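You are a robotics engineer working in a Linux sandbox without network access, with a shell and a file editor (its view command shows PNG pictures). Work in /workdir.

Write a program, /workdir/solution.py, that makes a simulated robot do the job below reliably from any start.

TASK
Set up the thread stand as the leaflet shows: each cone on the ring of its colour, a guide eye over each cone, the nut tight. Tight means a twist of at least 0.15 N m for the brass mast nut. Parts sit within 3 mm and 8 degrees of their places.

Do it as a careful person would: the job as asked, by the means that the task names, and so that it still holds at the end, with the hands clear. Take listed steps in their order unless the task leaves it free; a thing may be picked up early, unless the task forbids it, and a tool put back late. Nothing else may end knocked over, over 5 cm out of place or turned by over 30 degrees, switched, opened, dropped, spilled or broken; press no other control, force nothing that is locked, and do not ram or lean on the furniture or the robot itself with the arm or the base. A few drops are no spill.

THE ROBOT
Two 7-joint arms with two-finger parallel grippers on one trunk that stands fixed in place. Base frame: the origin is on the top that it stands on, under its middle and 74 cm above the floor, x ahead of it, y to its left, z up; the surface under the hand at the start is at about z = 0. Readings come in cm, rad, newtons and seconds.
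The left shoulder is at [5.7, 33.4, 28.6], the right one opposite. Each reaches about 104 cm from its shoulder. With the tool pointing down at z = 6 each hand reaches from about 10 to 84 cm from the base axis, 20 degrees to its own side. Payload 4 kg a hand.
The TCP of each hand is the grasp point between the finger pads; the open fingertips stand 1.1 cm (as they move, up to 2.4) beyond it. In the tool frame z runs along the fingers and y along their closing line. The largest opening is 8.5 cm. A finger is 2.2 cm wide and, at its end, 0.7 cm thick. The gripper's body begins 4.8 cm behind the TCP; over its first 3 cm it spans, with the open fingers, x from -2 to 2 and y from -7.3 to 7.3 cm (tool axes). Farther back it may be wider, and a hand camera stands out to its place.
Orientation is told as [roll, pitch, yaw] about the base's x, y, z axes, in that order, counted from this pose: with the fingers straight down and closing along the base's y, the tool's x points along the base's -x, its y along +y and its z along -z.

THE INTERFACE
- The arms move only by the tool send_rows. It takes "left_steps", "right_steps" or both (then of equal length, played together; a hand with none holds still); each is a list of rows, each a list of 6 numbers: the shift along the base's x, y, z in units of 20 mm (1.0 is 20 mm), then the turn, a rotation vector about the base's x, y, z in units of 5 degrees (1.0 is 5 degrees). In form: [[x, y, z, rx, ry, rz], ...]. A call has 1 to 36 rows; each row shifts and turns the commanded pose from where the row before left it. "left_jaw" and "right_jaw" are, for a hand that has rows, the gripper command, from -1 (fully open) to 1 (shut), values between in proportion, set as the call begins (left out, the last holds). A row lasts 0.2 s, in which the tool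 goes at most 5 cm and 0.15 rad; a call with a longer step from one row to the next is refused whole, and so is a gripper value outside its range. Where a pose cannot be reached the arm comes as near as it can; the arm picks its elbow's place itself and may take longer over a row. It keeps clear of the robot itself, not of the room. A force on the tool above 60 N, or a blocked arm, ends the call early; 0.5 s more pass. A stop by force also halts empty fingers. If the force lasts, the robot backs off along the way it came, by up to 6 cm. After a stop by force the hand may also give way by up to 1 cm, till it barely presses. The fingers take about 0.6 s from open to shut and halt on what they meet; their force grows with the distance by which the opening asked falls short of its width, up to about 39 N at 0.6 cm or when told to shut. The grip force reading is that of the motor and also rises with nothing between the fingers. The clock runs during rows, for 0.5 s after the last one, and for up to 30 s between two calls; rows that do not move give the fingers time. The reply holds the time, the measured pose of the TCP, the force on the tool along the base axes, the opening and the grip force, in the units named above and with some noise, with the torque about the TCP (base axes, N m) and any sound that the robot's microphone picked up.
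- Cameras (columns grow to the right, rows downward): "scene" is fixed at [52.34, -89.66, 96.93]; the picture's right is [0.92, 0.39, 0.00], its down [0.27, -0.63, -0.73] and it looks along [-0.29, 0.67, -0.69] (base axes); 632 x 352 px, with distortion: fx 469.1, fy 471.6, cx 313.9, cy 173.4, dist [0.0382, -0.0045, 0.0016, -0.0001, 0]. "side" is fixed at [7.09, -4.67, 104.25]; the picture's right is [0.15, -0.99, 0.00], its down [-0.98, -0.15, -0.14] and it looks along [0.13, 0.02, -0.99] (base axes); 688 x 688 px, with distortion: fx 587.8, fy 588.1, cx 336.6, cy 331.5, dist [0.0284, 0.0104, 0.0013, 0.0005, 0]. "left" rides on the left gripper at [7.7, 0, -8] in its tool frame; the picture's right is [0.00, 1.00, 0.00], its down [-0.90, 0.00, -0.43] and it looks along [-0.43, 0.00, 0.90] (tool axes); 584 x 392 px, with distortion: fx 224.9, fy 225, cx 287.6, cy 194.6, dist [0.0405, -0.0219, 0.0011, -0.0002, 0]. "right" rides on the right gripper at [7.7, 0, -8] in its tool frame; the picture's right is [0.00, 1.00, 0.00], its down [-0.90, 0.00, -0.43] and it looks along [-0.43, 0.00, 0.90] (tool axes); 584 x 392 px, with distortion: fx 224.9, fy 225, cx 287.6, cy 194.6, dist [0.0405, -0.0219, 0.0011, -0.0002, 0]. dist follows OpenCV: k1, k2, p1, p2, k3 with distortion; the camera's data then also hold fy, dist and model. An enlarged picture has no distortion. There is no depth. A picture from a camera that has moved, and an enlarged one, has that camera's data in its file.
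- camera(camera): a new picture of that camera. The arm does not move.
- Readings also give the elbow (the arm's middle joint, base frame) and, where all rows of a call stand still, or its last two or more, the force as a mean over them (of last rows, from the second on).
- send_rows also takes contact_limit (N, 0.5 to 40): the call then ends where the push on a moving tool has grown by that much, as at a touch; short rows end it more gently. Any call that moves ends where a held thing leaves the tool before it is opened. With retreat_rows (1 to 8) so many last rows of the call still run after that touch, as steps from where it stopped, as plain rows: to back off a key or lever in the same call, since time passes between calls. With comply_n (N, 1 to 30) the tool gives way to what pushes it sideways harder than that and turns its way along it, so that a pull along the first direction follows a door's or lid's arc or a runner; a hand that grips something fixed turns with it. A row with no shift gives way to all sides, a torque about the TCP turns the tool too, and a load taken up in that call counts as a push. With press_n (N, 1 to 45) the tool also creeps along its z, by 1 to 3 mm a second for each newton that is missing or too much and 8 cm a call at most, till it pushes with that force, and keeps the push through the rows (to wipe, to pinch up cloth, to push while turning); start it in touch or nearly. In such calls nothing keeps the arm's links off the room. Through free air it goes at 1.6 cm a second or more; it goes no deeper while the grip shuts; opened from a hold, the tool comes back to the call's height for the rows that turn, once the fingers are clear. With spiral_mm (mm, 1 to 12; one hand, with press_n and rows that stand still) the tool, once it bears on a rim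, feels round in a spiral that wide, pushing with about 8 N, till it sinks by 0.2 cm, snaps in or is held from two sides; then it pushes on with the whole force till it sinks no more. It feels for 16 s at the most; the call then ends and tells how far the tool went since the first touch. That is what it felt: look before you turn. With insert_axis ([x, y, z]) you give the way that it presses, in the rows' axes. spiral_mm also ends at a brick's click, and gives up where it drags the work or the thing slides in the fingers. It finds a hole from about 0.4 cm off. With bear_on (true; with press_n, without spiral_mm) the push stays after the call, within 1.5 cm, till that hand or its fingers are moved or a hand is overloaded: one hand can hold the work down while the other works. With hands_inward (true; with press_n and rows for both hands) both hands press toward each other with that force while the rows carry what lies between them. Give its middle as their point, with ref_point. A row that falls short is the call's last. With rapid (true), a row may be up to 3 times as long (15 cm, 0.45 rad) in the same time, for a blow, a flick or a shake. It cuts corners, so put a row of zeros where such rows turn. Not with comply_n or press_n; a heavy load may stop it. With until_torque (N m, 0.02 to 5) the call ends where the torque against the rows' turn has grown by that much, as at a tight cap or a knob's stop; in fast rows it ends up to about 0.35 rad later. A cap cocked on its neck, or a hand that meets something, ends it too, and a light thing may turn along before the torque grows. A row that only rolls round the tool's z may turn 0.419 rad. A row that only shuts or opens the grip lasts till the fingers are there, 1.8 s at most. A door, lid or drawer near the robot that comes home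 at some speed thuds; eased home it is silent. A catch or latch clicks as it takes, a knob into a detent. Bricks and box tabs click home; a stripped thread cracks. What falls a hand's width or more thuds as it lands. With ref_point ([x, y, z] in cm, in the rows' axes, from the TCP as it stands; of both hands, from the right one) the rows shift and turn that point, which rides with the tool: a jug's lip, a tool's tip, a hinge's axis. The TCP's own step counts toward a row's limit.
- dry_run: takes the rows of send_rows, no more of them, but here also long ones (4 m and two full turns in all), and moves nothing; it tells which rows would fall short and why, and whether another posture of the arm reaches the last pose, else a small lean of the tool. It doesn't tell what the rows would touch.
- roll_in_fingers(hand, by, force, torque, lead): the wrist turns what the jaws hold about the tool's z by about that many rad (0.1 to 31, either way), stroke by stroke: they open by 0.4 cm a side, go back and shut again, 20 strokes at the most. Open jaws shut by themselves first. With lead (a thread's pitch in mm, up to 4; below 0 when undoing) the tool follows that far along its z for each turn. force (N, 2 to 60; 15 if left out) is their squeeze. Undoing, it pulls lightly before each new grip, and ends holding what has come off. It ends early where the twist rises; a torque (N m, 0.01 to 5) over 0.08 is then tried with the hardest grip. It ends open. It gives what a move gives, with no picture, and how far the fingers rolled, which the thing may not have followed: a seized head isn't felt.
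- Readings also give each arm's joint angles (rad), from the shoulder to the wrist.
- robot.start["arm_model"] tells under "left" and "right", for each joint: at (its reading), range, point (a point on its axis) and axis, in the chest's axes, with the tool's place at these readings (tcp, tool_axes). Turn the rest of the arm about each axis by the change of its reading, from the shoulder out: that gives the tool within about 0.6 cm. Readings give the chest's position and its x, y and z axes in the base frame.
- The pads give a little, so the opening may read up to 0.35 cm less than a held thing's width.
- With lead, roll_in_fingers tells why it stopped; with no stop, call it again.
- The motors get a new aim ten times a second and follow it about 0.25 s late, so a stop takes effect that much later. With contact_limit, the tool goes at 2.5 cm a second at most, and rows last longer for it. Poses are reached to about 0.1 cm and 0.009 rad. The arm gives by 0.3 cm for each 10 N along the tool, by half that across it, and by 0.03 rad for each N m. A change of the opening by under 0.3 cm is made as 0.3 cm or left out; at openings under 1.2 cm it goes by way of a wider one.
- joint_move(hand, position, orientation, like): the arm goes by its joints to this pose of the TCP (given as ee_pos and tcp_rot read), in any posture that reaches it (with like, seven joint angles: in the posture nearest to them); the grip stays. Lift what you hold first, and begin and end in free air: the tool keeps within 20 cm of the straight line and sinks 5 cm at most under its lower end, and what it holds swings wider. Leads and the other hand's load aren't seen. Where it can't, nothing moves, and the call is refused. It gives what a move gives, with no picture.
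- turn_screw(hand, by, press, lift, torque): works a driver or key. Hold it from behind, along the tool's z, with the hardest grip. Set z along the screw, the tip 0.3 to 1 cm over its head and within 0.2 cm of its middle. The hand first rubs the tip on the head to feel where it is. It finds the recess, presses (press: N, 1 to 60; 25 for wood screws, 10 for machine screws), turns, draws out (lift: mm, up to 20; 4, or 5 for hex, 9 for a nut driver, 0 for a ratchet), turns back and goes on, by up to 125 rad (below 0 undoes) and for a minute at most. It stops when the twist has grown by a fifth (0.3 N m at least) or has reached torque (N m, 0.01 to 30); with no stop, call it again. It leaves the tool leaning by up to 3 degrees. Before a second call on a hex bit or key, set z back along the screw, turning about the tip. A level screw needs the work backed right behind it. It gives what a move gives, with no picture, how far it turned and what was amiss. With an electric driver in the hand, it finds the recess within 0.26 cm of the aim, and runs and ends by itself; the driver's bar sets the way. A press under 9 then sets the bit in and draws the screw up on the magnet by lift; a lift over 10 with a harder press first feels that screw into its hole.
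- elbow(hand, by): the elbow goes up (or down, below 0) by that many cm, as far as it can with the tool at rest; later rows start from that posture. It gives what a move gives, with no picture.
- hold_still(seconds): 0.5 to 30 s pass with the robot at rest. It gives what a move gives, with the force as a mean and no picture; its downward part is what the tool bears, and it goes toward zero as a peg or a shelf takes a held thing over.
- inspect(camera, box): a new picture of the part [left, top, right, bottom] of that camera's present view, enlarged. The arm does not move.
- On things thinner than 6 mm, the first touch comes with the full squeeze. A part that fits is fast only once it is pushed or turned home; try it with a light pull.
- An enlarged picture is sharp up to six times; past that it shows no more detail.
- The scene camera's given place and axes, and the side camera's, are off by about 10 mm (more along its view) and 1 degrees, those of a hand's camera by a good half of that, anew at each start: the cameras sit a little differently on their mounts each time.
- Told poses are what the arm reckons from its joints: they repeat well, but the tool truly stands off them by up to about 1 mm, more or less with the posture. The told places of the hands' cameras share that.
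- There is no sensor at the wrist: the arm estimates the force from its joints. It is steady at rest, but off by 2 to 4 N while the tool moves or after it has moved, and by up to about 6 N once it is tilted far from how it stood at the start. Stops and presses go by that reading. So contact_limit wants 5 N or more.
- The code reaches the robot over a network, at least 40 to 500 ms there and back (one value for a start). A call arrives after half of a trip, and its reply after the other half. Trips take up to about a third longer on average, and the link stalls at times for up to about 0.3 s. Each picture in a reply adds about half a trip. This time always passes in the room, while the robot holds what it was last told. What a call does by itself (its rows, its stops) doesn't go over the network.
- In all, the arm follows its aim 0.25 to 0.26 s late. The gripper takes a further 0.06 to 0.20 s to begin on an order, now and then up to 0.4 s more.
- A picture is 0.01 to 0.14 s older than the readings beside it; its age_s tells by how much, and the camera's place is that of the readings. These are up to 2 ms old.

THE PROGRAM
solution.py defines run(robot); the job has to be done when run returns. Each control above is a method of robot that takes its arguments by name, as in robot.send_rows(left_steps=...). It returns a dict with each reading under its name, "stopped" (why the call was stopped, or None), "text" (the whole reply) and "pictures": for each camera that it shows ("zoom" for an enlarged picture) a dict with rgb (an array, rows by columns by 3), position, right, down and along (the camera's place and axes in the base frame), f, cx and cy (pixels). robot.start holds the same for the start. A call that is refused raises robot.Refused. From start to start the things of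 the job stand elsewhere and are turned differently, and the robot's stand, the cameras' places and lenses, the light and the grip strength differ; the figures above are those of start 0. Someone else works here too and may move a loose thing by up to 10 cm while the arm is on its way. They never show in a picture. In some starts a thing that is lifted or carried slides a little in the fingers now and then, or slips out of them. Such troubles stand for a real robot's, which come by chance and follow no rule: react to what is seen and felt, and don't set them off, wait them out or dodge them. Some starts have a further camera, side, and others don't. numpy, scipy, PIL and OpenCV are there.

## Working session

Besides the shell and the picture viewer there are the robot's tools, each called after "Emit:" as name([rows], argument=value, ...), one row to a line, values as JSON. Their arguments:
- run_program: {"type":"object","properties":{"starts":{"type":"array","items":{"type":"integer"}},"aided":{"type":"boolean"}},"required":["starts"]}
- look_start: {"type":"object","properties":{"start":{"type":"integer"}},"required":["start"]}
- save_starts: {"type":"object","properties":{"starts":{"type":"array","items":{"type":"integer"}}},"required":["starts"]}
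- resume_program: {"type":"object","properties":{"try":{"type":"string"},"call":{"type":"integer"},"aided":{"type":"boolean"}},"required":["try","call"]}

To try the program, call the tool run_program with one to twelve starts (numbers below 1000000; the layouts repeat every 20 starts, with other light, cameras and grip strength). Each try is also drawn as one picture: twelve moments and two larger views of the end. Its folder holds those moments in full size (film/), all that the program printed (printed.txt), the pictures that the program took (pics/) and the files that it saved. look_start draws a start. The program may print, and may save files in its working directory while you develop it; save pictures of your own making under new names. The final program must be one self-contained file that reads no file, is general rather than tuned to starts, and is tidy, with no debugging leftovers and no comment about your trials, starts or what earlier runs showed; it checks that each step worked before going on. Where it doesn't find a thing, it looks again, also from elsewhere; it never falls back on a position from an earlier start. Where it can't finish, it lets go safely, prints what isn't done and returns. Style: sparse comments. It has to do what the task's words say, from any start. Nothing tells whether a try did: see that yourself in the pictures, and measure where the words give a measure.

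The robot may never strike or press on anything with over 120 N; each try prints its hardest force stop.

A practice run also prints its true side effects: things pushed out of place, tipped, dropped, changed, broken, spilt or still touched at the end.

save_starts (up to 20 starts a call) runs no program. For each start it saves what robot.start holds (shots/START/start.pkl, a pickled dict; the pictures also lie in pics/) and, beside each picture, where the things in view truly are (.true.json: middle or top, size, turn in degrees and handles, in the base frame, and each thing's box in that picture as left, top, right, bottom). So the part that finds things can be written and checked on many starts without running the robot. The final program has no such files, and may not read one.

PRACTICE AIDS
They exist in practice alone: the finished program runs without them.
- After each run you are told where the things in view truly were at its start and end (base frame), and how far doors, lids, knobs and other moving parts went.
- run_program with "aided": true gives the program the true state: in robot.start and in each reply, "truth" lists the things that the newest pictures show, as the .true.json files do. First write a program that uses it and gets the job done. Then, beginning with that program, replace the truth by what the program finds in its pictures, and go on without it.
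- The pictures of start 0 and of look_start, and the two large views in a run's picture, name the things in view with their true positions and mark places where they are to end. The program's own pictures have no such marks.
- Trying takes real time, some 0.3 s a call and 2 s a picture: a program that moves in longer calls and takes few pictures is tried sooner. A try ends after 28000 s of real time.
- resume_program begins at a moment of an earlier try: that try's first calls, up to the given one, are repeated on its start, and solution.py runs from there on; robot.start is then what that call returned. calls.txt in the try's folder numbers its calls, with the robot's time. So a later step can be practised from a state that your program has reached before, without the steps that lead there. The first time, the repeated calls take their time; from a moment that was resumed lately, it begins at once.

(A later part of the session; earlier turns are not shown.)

Emit:
run_program(starts=[260,262,264,265,266,268,269,270,271,272,274,275], aided=true)

```text
start 260: the program ran to its end; ended at 650 s after 371 calls; force stops 0; side effects: none; picture: runs/019_start260/film.png
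truly, at the start (base frame, cm): thread stand base middle [26.5, 0.2, 2.7], turned -90.0 degrees; felt washer middle [10.2, 9.8, 0.4], turned 77.0 degrees; cone holder middle [23.0, -13.9, 1.7], turned 24.0 degrees; felt washer middle [24.8, 34.6, 0.4], turned 28.0 degrees; cone holder middle [11.6, -7.1, 1.7], turned -178.0 degrees; felt washer middle [0.6, 21.9, 0.4], turned 103.0 degrees; cone holder middle [22.3, -36.5, 1.7], turned 140.0 degrees; blue thread cone middle [38.4, 25.8, 5.0], turned -104.0 degrees; red thread cone middle [41.5, -12.5, 5.0], turned 90.0 degrees; yellow thread cone middle [38.8, 17.2, 5.0], turned 83.0 degrees; stand mast middle [41.3, -3.5, 10.1], turned -91.0 degrees; thread guide middle [33.5, -22.5, 0.8], turned -91.0 degrees; brass mast nut middle [26.9, 15.7, 0.7], turned 12.0 degrees; leaflet middle [58.3, -11.4, 13.3], turned -91.0 degrees; mast block middle [41.3, -3.5, 1.8], turned -91.0 degrees; green thread cone middle [43.0, -22.0, 5.0], turned 90.0 degrees
truly, at the end (base frame, cm): thread stand base middle [26.5, 0.2, 2.7], turned -90.0 degrees; felt washer middle [31.9, 0.3, 1.8], turned 17.0 degrees; cone holder middle [23.8, 4.9, 3.9], turned 39.0 degrees; felt washer middle [23.8, 4.9, 1.8], turned 52.0 degrees; cone holder middle [31.9, 0.3, 3.9], turned -155.0 degrees; felt washer middle [23.8, -4.4, 1.8], turned -49.0 degrees; cone holder middle [23.7, -4.5, 3.9], turned 155.0 degrees; blue thread cone middle [31.9, 0.2, 7.2], turned -119.0 degrees; red thread cone middle [23.8, 4.9, 7.2], turned 83.0 degrees; yellow thread cone middle [23.8, -4.5, 7.2], turned 38.0 degrees; stand mast middle [26.5, 0.2, 10.7], turned -89.0 degrees; thread guide middle [27.9, 0.2, 18.2], turned -90.0 degrees; brass mast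 nut middle [26.5, 0.2, 19.7], turned -14.0 degrees; chest section middle [22.8, -54.5, 1.2], turned -79.0 degrees; form plate middle [21.5, -67.5, 1.3], turned -84.0 degrees; hip section middle [32.7, -54.6, 1.2], turned -102.0 degrees
The thread stand is set up.

start 262: the program ran to its end; ended at 824 s after 369 calls; force stops 0; side effects: none; picture: runs/019_start262/film.png
truly, at the start (base frame, cm): thread stand base middle [30.1, 5.0, 2.7], turned -88.0 degrees; felt washer middle [45.7, 35.7, 0.4], turned 75.0 degrees; cone holder middle [13.7, -15.2, 1.7], turned 23.0 degrees; felt washer middle [29.2, 38.3, 0.4], turned -8.0 degrees; cone holder middle [35.1, -9.8, 1.7], turned -175.0 degrees; felt washer middle [21.3, 23.5, 0.4], turned 7.0 degrees; cone holder middle [24.6, -11.9, 1.7], turned -143.0 degrees; blue thread cone middle [42.4, 24.8, 5.0], turned 100.0 degrees; red thread cone middle [46.8, -3.8, 5.0], turned -113.0 degrees; yellow thread cone middle [46.8, 16.0, 5.0], turned 92.0 degrees; stand mast middle [46.8, 7.0, 10.1], turned -67.0 degrees; thread guide middle [34.1, -23.2, 0.8], turned 146.0 degrees; brass mast nut middle [13.9, 14.7, 0.7], turned 135.0 degrees; mast block middle [46.8, 7.0, 1.8], turned -67.0 degrees; green thread cone middle [48.0, -17.0, 5.0], turned 90.0 degrees; leaflet middle [63.9, 18.3, 13.3], turned -89.0 degrees
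truly, at the end (base frame, cm): thread stand base middle [30.1, 5.0, 2.7], turned -88.0 degrees; felt washer middle [35.5, 5.2, 1.8], turned 99.0 degrees; cone holder middle [27.6, 0.3, 3.9], turned 2.0 degrees; felt washer middle [27.3, 9.6, 1.8], turned -66.0 degrees; cone holder middle [27.3, 9.7, 3.9], turned -150.0 degrees; felt washer middle [27.6, 0.3, 1.8], turned -14.0 degrees; cone holder middle [35.5, 5.2, 3.9], turned -141.0 degrees; blue thread cone middle [35.5, 5.2, 7.2], turned 72.0 degrees; red thread cone middle [27.3, 9.6, 7.2], turned -119.0 degrees; yellow thread cone middle [27.6, 0.3, 7.2], turned 19.0 degrees; stand mast middle [30.1, 5.0, 10.7], turned -86.0 degrees; thread guide middle [29.4, 3.8, 18.2], turned 150.0 degrees; brass mast nut middle [30.1, 5.0, 19.7], turned 106.0 degrees; form plate middle [26.5, -62.5, 1.3], turned -84.0 degrees; chest section middle [27.8, -49.5, 1.2], turned -79.0 degrees; belly section middle [36.1, -62.0, 1.2], turned -95.0 degrees
The thread stand is set up.

start 264: the program ran to its end; ended at 822 s after 418 calls; force stops 0; side effects: none; picture: runs/019_start264/film.png
truly, at the start (base frame, cm): thread stand base middle [25.6, -9.2, 2.7], turned -94.0 degrees; felt washer middle [36.4, 8.5, 0.4], turned 49.0 degrees; cone holder middle [25.9, -30.6, 1.7], turned -75.0 degrees; felt washer middle [27.8, 21.2, 0.4], turned 136.0 degrees; cone holder middle [30.1, -39.6, 1.7], turned -9.0 degrees; felt washer middle [13.4, 11.4, 0.4], turned -92.0 degrees; cone holder middle [19.5, -32.4, 1.7], turned -106.0 degrees; blue thread cone middle [48.6, 16.1, 5.0], turned -61.0 degrees; red thread cone middle [45.9, -22.9, 5.0], turned 124.0 degrees; yellow thread cone middle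 [36.9, 20.7, 5.0], turned -3.0 degrees; stand mast middle [47.2, -9.1, 10.1], turned -106.0 degrees; thread guide middle [18.4, -47.9, 0.8], turned -87.0 degrees; brass mast nut middle [44.9, -1.8, 0.7], turned 104.0 degrees; mast block middle [47.2, -9.1, 1.8], turned -106.0 degrees; green thread cone middle [48.0, -32.0, 5.0], turned 90.0 degrees; leaflet middle [63.6, -11.0, 13.3], turned -90.0 degrees
truly, at the end (base frame, cm): thread stand base middle [25.6, -9.2, 2.7], turned -94.0 degrees; felt washer middle [23.3, -4.3, 1.8], turned 53.0 degrees; cone holder middle [23.3, -4.4, 3.9], turned -19.0 degrees; felt washer middle [22.5, -13.7, 1.8], turned 67.0 degrees; cone holder middle [31.0, -9.6, 3.9], turned 46.0 degrees; felt washer middle [31.1, -9.7, 1.8], turned -134.0 degrees; cone holder middle [22.6, -13.7, 3.9], turned -91.0 degrees; blue thread cone middle [31.1, -9.6, 7.2], turned -98.0 degrees; red thread cone middle [23.4, -4.4, 7.2], turned 120.0 degrees; yellow thread cone middle [22.6, -13.7, 7.2], turned -52.0 degrees; stand mast middle [25.6, -9.3, 10.7], turned -93.0 degrees; thread guide middle [27.0, -9.4, 18.2], turned -95.0 degrees; brass mast nut middle [25.6, -9.3, 19.7], turned 75.0 degrees; chest section middle [27.8, -64.5, 1.2], turned -79.0 degrees; hip section middle [37.7, -64.6, 1.2], turned -102.0 degrees
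Trying again: the guide slipped out of the fingers.
The thread stand is set up.

start 265: the program ran to its end; ended at 843 s after 474 calls; force stops 0; side effects: none; picture: runs/019_start265/film.png
truly, at the start (base frame, cm): thread stand base middle [27.8, 10.2, 2.7], turned -134.0 degrees; felt washer middle [12.9, 20.5, 0.4], turned -39.0 degrees; cone holder middle [11.0, 3.4, 1.7], turned 134.0 degrees; felt washer middle [36.0, 29.1, 0.4], turned -107.0 degrees; cone holder middle [-8.0, 10.5, 1.7], turned -168.0 degrees; felt washer middle [29.5, 42.3, 0.4], turned 52.0 degrees; cone holder middle [8.6, -3.7, 1.7], turned -92.0 degrees; blue thread cone middle [49.5, 16.4, 5.0], turned -15.0 degrees; red thread cone middle [45.4, 6.4, 5.0], turned 121.0 degrees; yellow thread cone middle [51.6, 27.9, 5.0], turned 118.0 degrees; stand mast middle [35.7, -3.2, 10.1], turned -145.0 degrees; thread guide middle [2.1, -16.2, 0.8], turned -110.0 degrees; brass mast nut middle [2.0, 12.1, 0.7], turned 46.0 degrees; mast block middle [35.7, -3.2, 1.8], turned -145.0 degrees; leaflet middle [48.3, -13.0, 13.3], turned -135.0 degrees; green thread cone middle [21.9, -17.7, 5.0], turned 45.0 degrees
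truly, at the end (base frame, cm): thread stand base middle [27.8, 10.2, 2.7], turned -134.0 degrees; felt washer middle [22.6, 8.7, 1.8], turned -8.0 degrees; cone holder middle [29.1, 15.4, 3.9], turned 120.0 degrees; felt washer middle [31.7, 6.4, 1.8], turned -150.0 degrees; cone holder middle [31.7, 6.4, 3.9], turned 147.0 degrees; felt washer middle [29.0, 15.4, 1.8], turned -7.0 degrees; cone holder middle [22.6, 8.6, 3.9], turned -30.0 degrees; blue thread cone middle [31.6, 6.5, 7.2], turned -37.0 degrees; red thread cone middle [29.2, 15.3, 7.2], turned 122.0 degrees; yellow thread cone middle [22.6, 8.6, 7.2], turned 36.0 degrees; stand mast middle [27.8, 10.2, 10.7], turned -134.0 degrees; thread guide middle [28.1, 11.5, 18.2], turned -15.0 degrees; brass mast nut middle [27.8, 10.2, 19.7], turned 3.0 degrees; green thread cone middle [21.9, -17.7, 5.0], turned 45.0 degrees; leaflet middle [48.3, -13.0, 13.3], turned -135.0 degrees
Trying again: the left arm does not get the holder to its seat.
The thread stand is set up.

start 266: the program ran to its end; ended at 709 s after 426 calls; force stops 0; side effects: none; picture: runs/019_start266/film.png
truly, at the start (base frame, cm): thread stand base middle [26.3, 42.7, 2.7], turned -97.0 degrees; felt washer middle [17.9, 82.1, 0.4], turned -71.0 degrees; cone holder middle [46.2, 30.9, 1.7], turned 2.0 degrees; felt washer middle [10.0, 64.8, 0.4], turned 177.0 degrees; cone holder middle [17.4, 28.6, 1.7], turned -97.0 degrees; felt washer middle [50.4, 70.9, 0.4], turned -100.0 degrees; cone holder middle [18.7, 20.7, 1.7], turned 65.0 degrees; blue thread cone middle [33.6, 64.5, 5.0], turned 139.0 degrees; red thread cone middle [38.1, 8.2, 5.0], turned 179.0 degrees; yellow thread cone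 middle [32.5, 78.5, 5.0], turned -25.0 degrees; stand mast middle [43.8, 39.0, 10.1], turned -79.0 degrees; thread guide middle [30.4, 21.9, 0.8], turned -54.0 degrees; leaflet middle [62.7, 42.9, 13.3], turned -90.0 degrees; mast block middle [43.8, 39.0, 1.8], turned -79.0 degrees; hip section middle [37.7, -9.5, 1.2], turned -102.0 degrees; green thread cone middle [48.0, 23.0, 5.0], turned 90.0 degrees
truly, at the end (base frame, cm): thread stand base middle [26.3, 42.8, 2.7], turned -97.0 degrees; felt washer middle [24.2, 47.7, 1.8], turned -167.0 degrees; cone holder middle [31.7, 42.1, 3.9], turned 47.0 degrees; felt washer middle [31.7, 42.1, 1.8], turned 120.0 degrees; cone holder middle [23.0, 38.4, 3.9], turned -60.0 degrees; felt washer middle [23.0, 38.4, 1.8], turned -161.0 degrees; cone holder middle [24.2, 47.8, 3.9], turned -175.0 degrees; blue thread cone middle [31.7, 42.1, 7.2], turned 109.0 degrees; red thread cone middle [24.2, 47.7, 7.2], turned -107.0 degrees; yellow thread cone middle [23.0, 38.5, 7.2], turned -62.0 degrees; stand mast middle [26.3, 42.8, 10.7], turned -35.0 degrees; thread guide middle [25.8, 44.0, 18.2], turned 21.0 degrees; brass mast nut middle [26.3, 42.8, 19.7], turned -54.0 degrees; midriff section middle [26.3, -51.9, 1.2], turned -108.0 degrees
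truly, parts that move: light switch rocker turns from -7 (shut) to 7 (open) degrees: 7 at the start, 7 to 7 on the way, 7 at the end
The thread stand is set up.

start 268: the program ran to its end; ended at 779 s after 408 calls; force stops 0; side effects: none; picture: runs/019_start268/film.png
truly, at the start (base frame, cm): thread stand base middle [31.2, -7.1, 2.7], turned -88.0 degrees; felt washer middle [15.3, 26.4, 0.4], turned 14.0 degrees; cone holder middle [24.0, -23.2, 1.7], turned 74.0 degrees; felt washer middle [10.0, 7.6, 0.4], turned -100.0 degrees; cone holder middle [24.5, -32.8, 1.7], turned 94.0 degrees; felt washer middle [28.9, 20.0, 0.4], turned -147.0 degrees; cone holder middle [16.5, -9.7, 1.7], turned 24.0 degrees; blue thread cone middle [47.0, 8.1, 5.0], turned 125.0 degrees; red thread cone middle [14.3, -21.9, 5.0], turned -7.0 degrees; yellow thread cone middle [50.1, 21.7, 5.0], turned -79.0 degrees; stand mast middle [46.7, -10.2, 10.1], turned -88.0 degrees; thread guide middle [34.9, -28.3, 0.8], turned 27.0 degrees; brass mast nut middle [25.6, 9.1, 0.7], turned -44.0 degrees; mast block middle [46.7, -10.1, 1.8], turned -88.0 degrees; leaflet middle [63.1, -8.9, 13.3], turned -92.0 degrees; green thread cone middle [48.0, -27.0, 5.0], turned 90.0 degrees
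truly, at the end (base frame, cm): thread stand base middle [31.2, -7.1, 2.7], turned -88.0 degrees; felt washer middle [28.7, -11.8, 1.8], turned 62.0 degrees; cone holder middle [28.4, -2.5, 3.9], turned 98.0 degrees; felt washer middle [28.4, -2.4, 1.8], turned -93.0 degrees; cone holder middle [28.6, -11.8, 3.9], turned 103.0 degrees; felt washer middle [36.6, -7.0, 1.8], turned -175.0 degrees; cone holder middle [36.7, -6.9, 3.9], turned 41.0 degrees; blue thread cone middle [36.6, -6.9, 7.2], turned 104.0 degrees; red thread cone middle [28.4, -2.5, 7.2], turned -28.0 degrees; yellow thread cone middle [28.6, -11.8, 7.2], turned -134.0 degrees; stand mast middle [31.2, -7.1, 10.7], turned -88.0 degrees; thread guide middle [30.5, -5.9, 18.2], turned 32.0 degrees; brass mast nut middle [31.3, -7.1, 19.7], turned -77.0 degrees; chest section middle [27.8, -59.5, 1.2], turned -79.0 degrees; form plate middle [26.5, -72.5, 1.3], turned -84.0 degrees; hip section middle [37.8, -59.5, 1.2], turned -102.0 degrees
Trying again: the holder is not where it was.
The thread stand is set up.

start 269: the program ran to its end; ended at 791 s after 413 calls; force stops 0; side effects: none; picture: runs/019_start269/film.png
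truly, at the start (base frame, cm): thread stand base middle [31.6, -5.9, 2.7], turned -94.0 degrees; felt washer middle [46.0, 13.8, 0.4], turned 62.0 degrees; cone holder middle [26.8, -22.5, 1.7], turned -58.0 degrees; felt washer middle [54.3, 25.6, 0.4], turned 5.0 degrees; cone holder middle [25.3, -33.4, 1.7], turned 71.0 degrees; felt washer middle [34.1, 13.1, 0.4], turned 57.0 degrees; cone holder middle [14.9, -17.0, 1.7], turned -131.0 degrees; blue thread cone middle [33.3, 22.9, 5.0], turned 25.0 degrees; red thread cone middle [47.2, -15.2, 5.0], turned 100.0 degrees; yellow thread cone middle [35.8, -23.9, 5.0], turned 71.0 degrees; stand mast middle [47.7, -5.1, 10.1], turned -95.0 degrees; thread guide middle [36.7, -40.9, 0.8], turned -95.0 degrees; brass mast nut middle [31.2, -30.8, 0.7], turned 91.0 degrees; leaflet middle [63.1, -4.1, 13.3], turned -89.0 degrees; green thread cone middle [48.0, -27.0, 5.0], turned 90.0 degrees; mast block middle [47.7, -5.1, 1.8], turned -95.0 degrees
truly, at the end (base frame, cm): thread stand base middle [31.6, -5.9, 2.7], turned -94.0 degrees; felt washer middle [37.0, -6.2, 1.8], turned 50.0 degrees; cone holder middle [29.2, -1.1, 3.9], turned -47.0 degrees; felt washer middle [28.6, -10.5, 1.8], turned -21.0 degrees; cone holder middle [28.7, -10.4, 3.9], turned 83.0 degrees; felt washer middle [29.2, -1.1, 1.8], turned 47.0 degrees; cone holder middle [37.0, -6.3, 3.9], turned -104.0 degrees; blue thread cone middle [37.0, -6.3, 7.2], turned 19.0 degrees; red thread cone middle [29.3, -1.1, 7.2], turned 102.0 degrees; yellow thread cone middle [28.7, -10.4, 7.2], turned 67.0 degrees; stand mast middle [31.6, -5.9, 10.7], turned -93.0 degrees; thread guide middle [33.0, -6.0, 18.2], turned -94.0 degrees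; brass mast nut middle [31.6, -5.9, 19.7], turned 116.0 degrees; chest section middle [27.8, -59.5, 1.2], turned -79.0 degrees; form plate middle [26.5, -72.5, 1.3], turned -84.0 degrees; hip section middle [37.8, -59.5, 1.2], turned -102.0 degrees
Trying again: the cone slipped out of the fingers.
Trying again: the cone does not sit right in the fingers.
The thread stand is set up.

start 270: the program ran to its end; ended at 646 s after 383 calls; force stops 0; side effects: none; picture: runs/019_start270/film.png
truly, at the start (base frame, cm): thread stand base middle [20.2, -6.0, 2.7], turned 10.0 degrees; felt washer middle [32.0, 15.3, 0.4], turned -41.0 degrees; cone holder middle [36.8, -27.0, 1.7], turned 100.0 degrees; felt washer middle [35.0, 28.2, 0.4], turned -24.0 degrees; cone holder middle [23.8, -30.1, 1.7], turned -9.0 degrees; felt washer middle [11.5, 10.3, 0.4], turned -97.0 degrees; cone holder middle [17.3, -26.7, 1.7], turned 93.0 degrees; blue thread cone middle [40.9, 18.5, 5.0], turned 93.0 degrees; red thread cone middle [38.2, -11.6, 5.0], turned 48.0 degrees; yellow thread cone middle [47.8, 8.2, 5.0], turned -97.0 degrees; stand mast middle [47.6, -9.5, 10.1], turned -101.0 degrees; thread guide middle [33.2, -42.6, 0.8], turned -72.0 degrees; brass mast nut middle [46.1, -0.2, 0.7], turned 61.0 degrees; green thread cone middle [48.0, -27.0, 5.0], turned 90.0 degrees; leaflet middle [63.2, -3.5, 13.3], turned -90.0 degrees; mast block middle [47.6, -9.5, 1.8], turned -101.0 degrees
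truly, at the end (base frame, cm): thread stand base middle [20.2, -6.0, 2.7], turned 10.0 degrees; felt washer middle [19.3, -0.7, 1.8], turned -75.0 degrees; cone holder middle [19.3, -0.7, 3.9], turned 95.0 degrees; felt washer middle [25.3, -7.9, 1.8], turned -57.0 degrees; cone holder middle [25.3, -7.8, 3.9], turned 1.0 degrees; felt washer middle [16.2, -9.5, 1.8], turned -154.0 degrees; cone holder middle [16.1, -9.5, 3.9], turned 103.0 degrees; blue thread cone middle [19.3, -0.7, 7.2], turned 51.0 degrees; red thread cone middle [16.2, -9.5, 7.2], turned 28.0 degrees; yellow thread cone middle [25.2, -7.8, 7.2], turned -131.0 degrees; stand mast middle [20.2, -6.0, 10.7], turned -110.0 degrees; thread guide middle [20.0, -4.7, 18.2], turned 10.0 degrees; brass mast nut middle [20.2, -6.0, 19.7], turned 72.0 degrees; chest section middle [27.8, -59.5, 1.2], turned -79.0 degrees; form plate middle [26.5, -72.5, 1.3], turned -84.0 degrees; hip section middle [37.8, -59.5, 1.2], turned -102.0 degrees
The thread stand is set up.

start 271: the program ran to its end; ended at 728 s after 394 calls; force stops 0; side effects: none; picture: runs/019_start271/film.png
truly, at the start (base frame, cm): thread stand base middle [31.2, 6.0, 2.7], turned 5.0 degrees; felt washer middle [37.7, 31.8, 0.4], turned -174.0 degrees; cone holder middle [10.4, -19.4, 1.7], turned 9.0 degrees; felt washer middle [14.4, 23.1, 0.4], turned -2.0 degrees; cone holder middle [29.9, -8.8, 1.7], turned 155.0 degrees; felt washer middle [28.0, 22.3, 0.4], turned 96.0 degrees; cone holder middle [17.3, -1.0, 1.7], turned -177.0 degrees; blue thread cone middle [19.1, 33.7, 5.0], turned 94.0 degrees; red thread cone middle [32.0, -16.5, 5.0], turned -21.0 degrees; yellow thread cone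 middle [44.8, 22.2, 5.0], turned 113.0 degrees; stand mast middle [46.5, 6.7, 10.1], turned -96.0 degrees; thread guide middle [20.4, -29.2, 0.8], turned -177.0 degrees; brass mast nut middle [20.6, -19.5, 0.7], turned -179.0 degrees; green thread cone middle [48.0, -17.0, 5.0], turned 90.0 degrees; leaflet middle [62.5, 1.6, 13.3], turned -91.0 degrees; mast block middle [46.5, 6.7, 1.8], turned -96.0 degrees
truly, at the end (base frame, cm): thread stand base middle [31.2, 6.0, 2.7], turned 5.0 degrees; felt washer middle [30.7, 11.3, 1.8], turned -178.0 degrees; cone holder middle [26.8, 2.9, 3.9], turned 43.0 degrees; felt washer middle [26.8, 2.9, 1.8], turned 19.0 degrees; cone holder middle [30.7, 11.4, 3.9], turned 167.0 degrees; felt washer middle [36.0, 3.8, 1.8], turned 72.0 degrees; cone holder middle [36.1, 3.7, 3.9], turned 144.0 degrees; blue thread cone middle [30.7, 11.4, 7.2], turned 77.0 degrees; red thread cone middle [26.8, 3.0, 7.2], turned 0.0 degrees; yellow thread cone middle [36.0, 3.7, 7.2], turned 89.0 degrees; stand mast middle [31.2, 6.0, 10.7], turned -54.0 degrees; thread guide middle [32.5, 5.4, 18.2], turned -115.0 degrees; brass mast nut middle [31.2, 6.0, 19.7], turned -162.0 degrees; form plate middle [26.5, -62.5, 1.3], turned -84.0 degrees; chest section middle [27.8, -49.5, 1.2], turned -79.0 degrees; belly section middle [36.1, -62.0, 1.2], turned -95.0 degrees
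The thread stand is set up.

start 272: the program ran to its end; ended at 789 s after 432 calls; force stops 0; side effects: none; picture: runs/019_start272/film.png
truly, at the start (base frame, cm): thread stand base middle [30.5, -5.0, 2.7], turned -90.0 degrees; felt washer middle [44.1, 14.7, 0.4], turned 111.0 degrees; cone holder middle [20.2, -35.3, 1.7], turned 119.0 degrees; felt washer middle [9.7, 20.3, 0.4], turned -78.0 degrees; cone holder middle [26.4, -20.0, 1.7], turned -87.0 degrees; felt washer middle [24.9, 12.7, 0.4], turned -163.0 degrees; cone holder middle [15.1, -21.3, 1.7], turned 24.0 degrees; blue thread cone middle [34.2, 13.7, 5.0], turned 6.0 degrees; red thread cone middle [47.5, -16.2, 5.0], turned 87.0 degrees; yellow thread cone middle [56.6, 17.6, 5.0], turned -100.0 degrees; stand mast middle [45.8, -7.1, 10.1], turned -72.0 degrees; thread guide middle [34.7, -33.0, 0.8], turned -85.0 degrees; brass mast nut middle [41.4, -19.7, 0.7], turned -8.0 degrees; green thread cone middle [48.0, -27.0, 5.0], turned 90.0 degrees; leaflet middle [64.0, -9.2, 13.3], turned -89.0 degrees; mast block middle [45.8, -7.1, 1.8], turned -72.0 degrees
truly, at the end (base frame, cm): thread stand base middle [30.5, -5.0, 2.7], turned -90.0 degrees; felt washer middle [35.9, -5.0, 1.8], turned 98.0 degrees; cone holder middle [27.8, -0.3, 3.9], turned 153.0 degrees; felt washer middle [27.8, -9.6, 1.8], turned -16.0 degrees; cone holder middle [36.0, -5.0, 3.9], turned -95.0 degrees; felt washer middle [27.9, -0.4, 1.8], turned 180.0 degrees; cone holder middle [27.8, -9.6, 3.9], turned 24.0 degrees; blue thread cone middle [35.9, -4.9, 7.2], turned -9.0 degrees; red thread cone middle [27.8, -0.3, 7.2], turned 79.0 degrees; yellow thread cone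 middle [27.8, -9.6, 7.2], turned -130.0 degrees; stand mast middle [30.5, -5.0, 10.7], turned -89.0 degrees; thread guide middle [29.9, -3.8, 18.2], turned 29.0 degrees; brass mast nut middle [30.5, -5.0, 19.7], turned 8.0 degrees; chest section middle [27.8, -59.5, 1.2], turned -79.0 degrees; form plate middle [26.5, -72.5, 1.3], turned -84.0 degrees; hip section middle [37.7, -59.6, 1.2], turned -102.0 degrees
Trying again: the holder is not where it was.
The thread stand is set up.

start 274: the program ran to its end; ended at 828 s after 589 calls; force stops 0; side effects: none; picture: runs/019_start274/film.png
truly, at the start (base frame, cm): thread stand base middle [26.6, -11.3, 2.7], turned 88.0 degrees; felt washer middle [40.4, 13.2, 0.4], turned -149.0 degrees; cone holder middle [20.9, -26.2, 1.7], turned -15.0 degrees; felt washer middle [33.0, 4.4, 0.4], turned 156.0 degrees; cone holder middle [40.3, -46.2, 1.7], turned 15.0 degrees; felt washer middle [5.4, 10.0, 0.4], turned -102.0 degrees; cone holder middle [41.4, -19.3, 1.7], turned 100.0 degrees; blue thread cone middle [28.9, 13.6, 5.0], turned -126.0 degrees; red thread cone middle [32.8, -28.2, 5.0], turned -94.0 degrees; yellow thread cone middle [40.9, -2.4, 5.0], turned -90.0 degrees; stand mast middle [41.7, -11.3, 10.1], turned -103.0 degrees; thread guide middle [10.4, -45.1, 0.8], turned 91.0 degrees; brass mast nut middle [12.5, 2.8, 0.7], turned -85.0 degrees; green thread cone middle [43.0, -32.0, 5.0], turned 90.0 degrees; leaflet middle [57.7, -9.7, 13.3], turned -90.0 degrees; mast block middle [41.7, -11.3, 1.8], turned -103.0 degrees
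truly, at the end (base frame, cm): thread stand base middle [26.6, -11.3, 2.7], turned 88.0 degrees; felt washer middle [29.1, -16.0, 1.8], turned -166.0 degrees; cone holder middle [29.4, -6.7, 3.9], turned -17.0 degrees; felt washer middle [29.5, -6.7, 1.8], turned 145.0 degrees; cone holder middle [29.2, -16.0, 3.9], turned 73.0 degrees; felt washer middle [21.3, -11.1, 1.8], turned -128.0 degrees; cone holder middle [21.2, -11.1, 3.9], turned 38.0 degrees; blue thread cone middle [21.2, -11.0, 7.2], turned -157.0 degrees; red thread cone middle [29.2, -16.0, 7.2], turned -55.0 degrees; yellow thread cone middle [29.4, -6.7, 7.2], turned -85.0 degrees; stand mast middle [26.6, -11.3, 10.7], turned -91.0 degrees; thread guide middle [25.2, -11.2, 18.2], turned 88.0 degrees; brass mast nut middle [26.6, -11.3, 19.7], turned -130.0 degrees; chest section middle [22.8, -64.5, 1.2], turned -79.0 degrees; hip section middle [32.7, -64.6, 1.2], turned -102.0 degrees
Trying again: the cone slipped out of the fingers.
Trying again: the guide slipped out of the fingers.
Trying again: the guide is not where it was.
Trying again: the guide is not where it was.
Trying again: the guide is not where it was.
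Trying again: the guide is not where it was.
The thread stand is set up.

start 275: the program ran to its end; ended at 820 s after 410 calls; force stops 0; side effects: none; picture: runs/019_start275/film.png
truly, at the start (base frame, cm): thread stand base middle [32.2, -2.6, 2.7], turned 5.0 degrees; felt washer middle [10.3, 17.3, 0.4], turned -131.0 degrees; cone holder middle [8.5, -15.4, 1.7], turned 43.0 degrees; felt washer middle [15.6, 31.8, 0.4], turned -56.0 degrees; cone holder middle [30.4, 15.3, 1.7], turned -119.0 degrees; felt washer middle [24.8, 27.4, 0.4], turned 81.0 degrees; cone holder middle [10.6, -22.5, 1.7], turned -32.0 degrees; blue thread cone middle [34.4, 40.8, 5.0], turned -41.0 degrees; red thread cone middle [31.4, -17.9, 5.0], turned 0.0 degrees; yellow thread cone middle [47.7, 27.4, 5.0], turned -179.0 degrees; stand mast middle [45.4, 13.9, 10.1], turned -122.0 degrees; thread guide middle [26.0, -30.5, 0.8], turned 76.0 degrees; brass mast nut middle [14.6, -1.2, 0.7], turned 59.0 degrees; green thread cone middle [48.0, -17.0, 5.0], turned 90.0 degrees; leaflet middle [63.0, 0.9, 13.3], turned -87.0 degrees; mast block middle [45.4, 13.9, 1.8], turned -122.0 degrees
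truly, at the end (base frame, cm): thread stand base middle [32.2, -2.6, 2.7], turned 5.0 degrees; felt washer middle [31.7, 2.8, 1.8], turned 174.0 degrees; cone holder middle [31.7, 2.7, 3.9], turned 33.0 degrees; felt washer middle [27.7, -5.7, 1.8], turned 171.0 degrees; cone holder middle [37.1, -4.9, 3.9], turned -130.0 degrees; felt washer middle [37.1, -4.9, 1.8], turned 90.0 degrees; cone holder middle [27.8, -5.7, 3.9], turned -34.0 degrees; blue thread cone middle [31.7, 2.8, 7.2], turned -104.0 degrees; red thread cone middle [27.8, -5.7, 7.2], turned -11.0 degrees; yellow thread cone middle [37.1, -4.9, 7.2], turned 141.0 degrees; stand mast middle [32.2, -2.6, 10.7], turned -115.0 degrees; thread guide middle [31.1, -3.3, 18.2], turned 125.0 degrees; brass mast nut middle [32.2, -2.6, 19.7], turned 58.0 degrees; form plate middle [26.5, -62.5, 1.3], turned -84.0 degrees; chest section middle [27.8, -49.5, 1.2], turned -79.0 degrees; belly section middle [36.1, -62.0, 1.2], turned -95.0 degrees
Trying again: the washer is not where it was.
The thread stand is set up.
```

```bash
cd /workdir; ls; ls dev dev/src; wc -l dev/src/*; ls runs | tail -15
```

```text
dev
pics
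runs
shots
solution.py
start0
dev:
build.py
collect.py
data.py
dims.py
ed.py
exlib.py
grips.py
holds.py
layouts.py
log.sh
m1.py
m2.py
m3.py
m4.py
mont.py
show.py
src
src_v1
src_v2
src_v3
t_find.py
t_fit.py
t_reach.py
vis0.py
z_exp_washer.py

dev/src:
a_head.py
b_view.py
c_parts.py
d_find.py
d_fit.py
e_room.py
f_arm.py
g_scene.py
h_job.py
i_job.py
y_dbg.py
   63 dev/src/a_head.py
   54 dev/src/b_view.py
  102 dev/src/c_parts.py
  233 dev/src/d_find.py
  131 dev/src/d_fit.py
   60 dev/src/e_room.py
  251 dev/src/f_arm.py
  194 dev/src/g_scene.py
  307 dev/src/h_job.py
  304 dev/src/i_job.py
   86 dev/src/y_dbg.py
 1785 total
018_start253
018_start256
018_start259
019_start260
019_start262
019_start264
019_start265
019_start266
019_start268
019_start269
019_start270
019_start271
019_start272
019_start274
019_start275
```

```bash
cd /workdir; cat dev/build.py; cat dev/log.sh; cat dev/src/a_head.py
```

```text
import glob,os,re,sys
final='final' in sys.argv
fs=sorted(glob.glob('/workdir/dev/src/*.py'))
code=''.join(open(f).read() for f in fs if not (final and os.path.basename(f).startswith(('y_','z_'))))
if final:
    code=''.join(l for l in code.splitlines(True) if not re.match(r'\s*(dbg|FEAT|SHOW|PEEK|DROP|STATE|DRY)\(',l)).replace('SPY(robot)','robot').replace('RESTORE(job) or ','').replace('RESTORED() or ','')
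if 'resume' in sys.argv:
    import base64
    f=glob.glob('/workdir/runs/%s/state%s.pkl'%tuple(sys.argv[2:4]))[0]
    code=code.replace('_SAVED = None','_SAVED = %r'%base64.b64encode(open(f,'rb').read())).replace('start["pictures"][name]\n        self.mount','start["pictures"].get(name)\n        self.mount')
compile(code,'solution.py','exec')
open('/workdir/solution.py','w').write(code); print(len(code.splitlines()),'lines')
#!/bin/bash
# log.sh run [pattern]
grep -v "move .*o [0-9.]*  $" /workdir/runs/$1*/dbg.txt | grep -v "force on the tool changed" | cut -c1-${W:-200}
"""Set up the thread stand: washers, holders, cones, mast, guide and nut, in the leaflet's order.

Lengths are in cm, angles in rad. A hand's pose is (x, y, z, yaw, lean), lean being a turn about the closing line.
"""
from collections import Counter
from dataclasses import dataclass, replace
from itertools import islice, product

import cv2
import numpy as np
from scipy.optimize import least_squares
from scipy.spatial.transform import Rotation

HANDS = {"left": 1, "right": -1}
UP = np.array([0.0, 0.0, 1.0])
FINGERS_DOWN = np.diag([-1.0, 1.0, -1.0])
HAND_CAMERA = np.array([7.7, 0.0, -8.0])
THIRD = 2 * np.pi / 3
SIXTH = np.pi / 3

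RING_COLOURS = ("blue", "red", "yellow")
DISC_TOP, DISC_RADIUS = 1.4, 9.4
RING_RADII = (2.2, 3.485)
PIN_CIRCLE, PIN_TOP = 5.4, 5.4
SOCKET_TOP, SOCKET_FLOOR, SOCKET_FLATS = 4.0, 1.4, 1.226
MAST_LENGTH, MAST_SHOULDER, MAST_FLATS, MAST_FOOT_IN_BLOCK = 18.65, 16.0, 1.2, 0.8
LEAFLET_WIDTH, LEAFLET_RUN, LEAFLET_HEIGHT, LEAFLET_DEPTH = 42.0, 14.2, 26.5, 19.3


class Trouble(Exception):
    """A step did not work."""


def heading(angle):
    return np.stack([np.cos(angle), np.sin(angle), np.zeros_like(angle, dtype=float)], -1)


def wrap(angle, period=2 * np.pi):
    return (angle + period / 2) % period - period / 2


def apart(a, b):
    return float(np.hypot(a[0] - b[0], a[1] - b[1]))


def turn_matrix(vector):
    return Rotation.from_rotvec(vector).as_matrix()


def turn_between(start, end):
    return Rotation.from_matrix(end @ start.T).as_rotvec()


def tool_axes(pose):
    pose = np.asarray(pose, float)
    return Rotation.from_euler("yz", pose[..., [4, 3]]).as_matrix() @ FINGERS_DOWN


def finger_reach(opening):
    """How far the fingertips stand beyond the TCP."""
    return np.sqrt(5.68**2 - (opening / 2 - 0.55) ** 2) - 3.22
```

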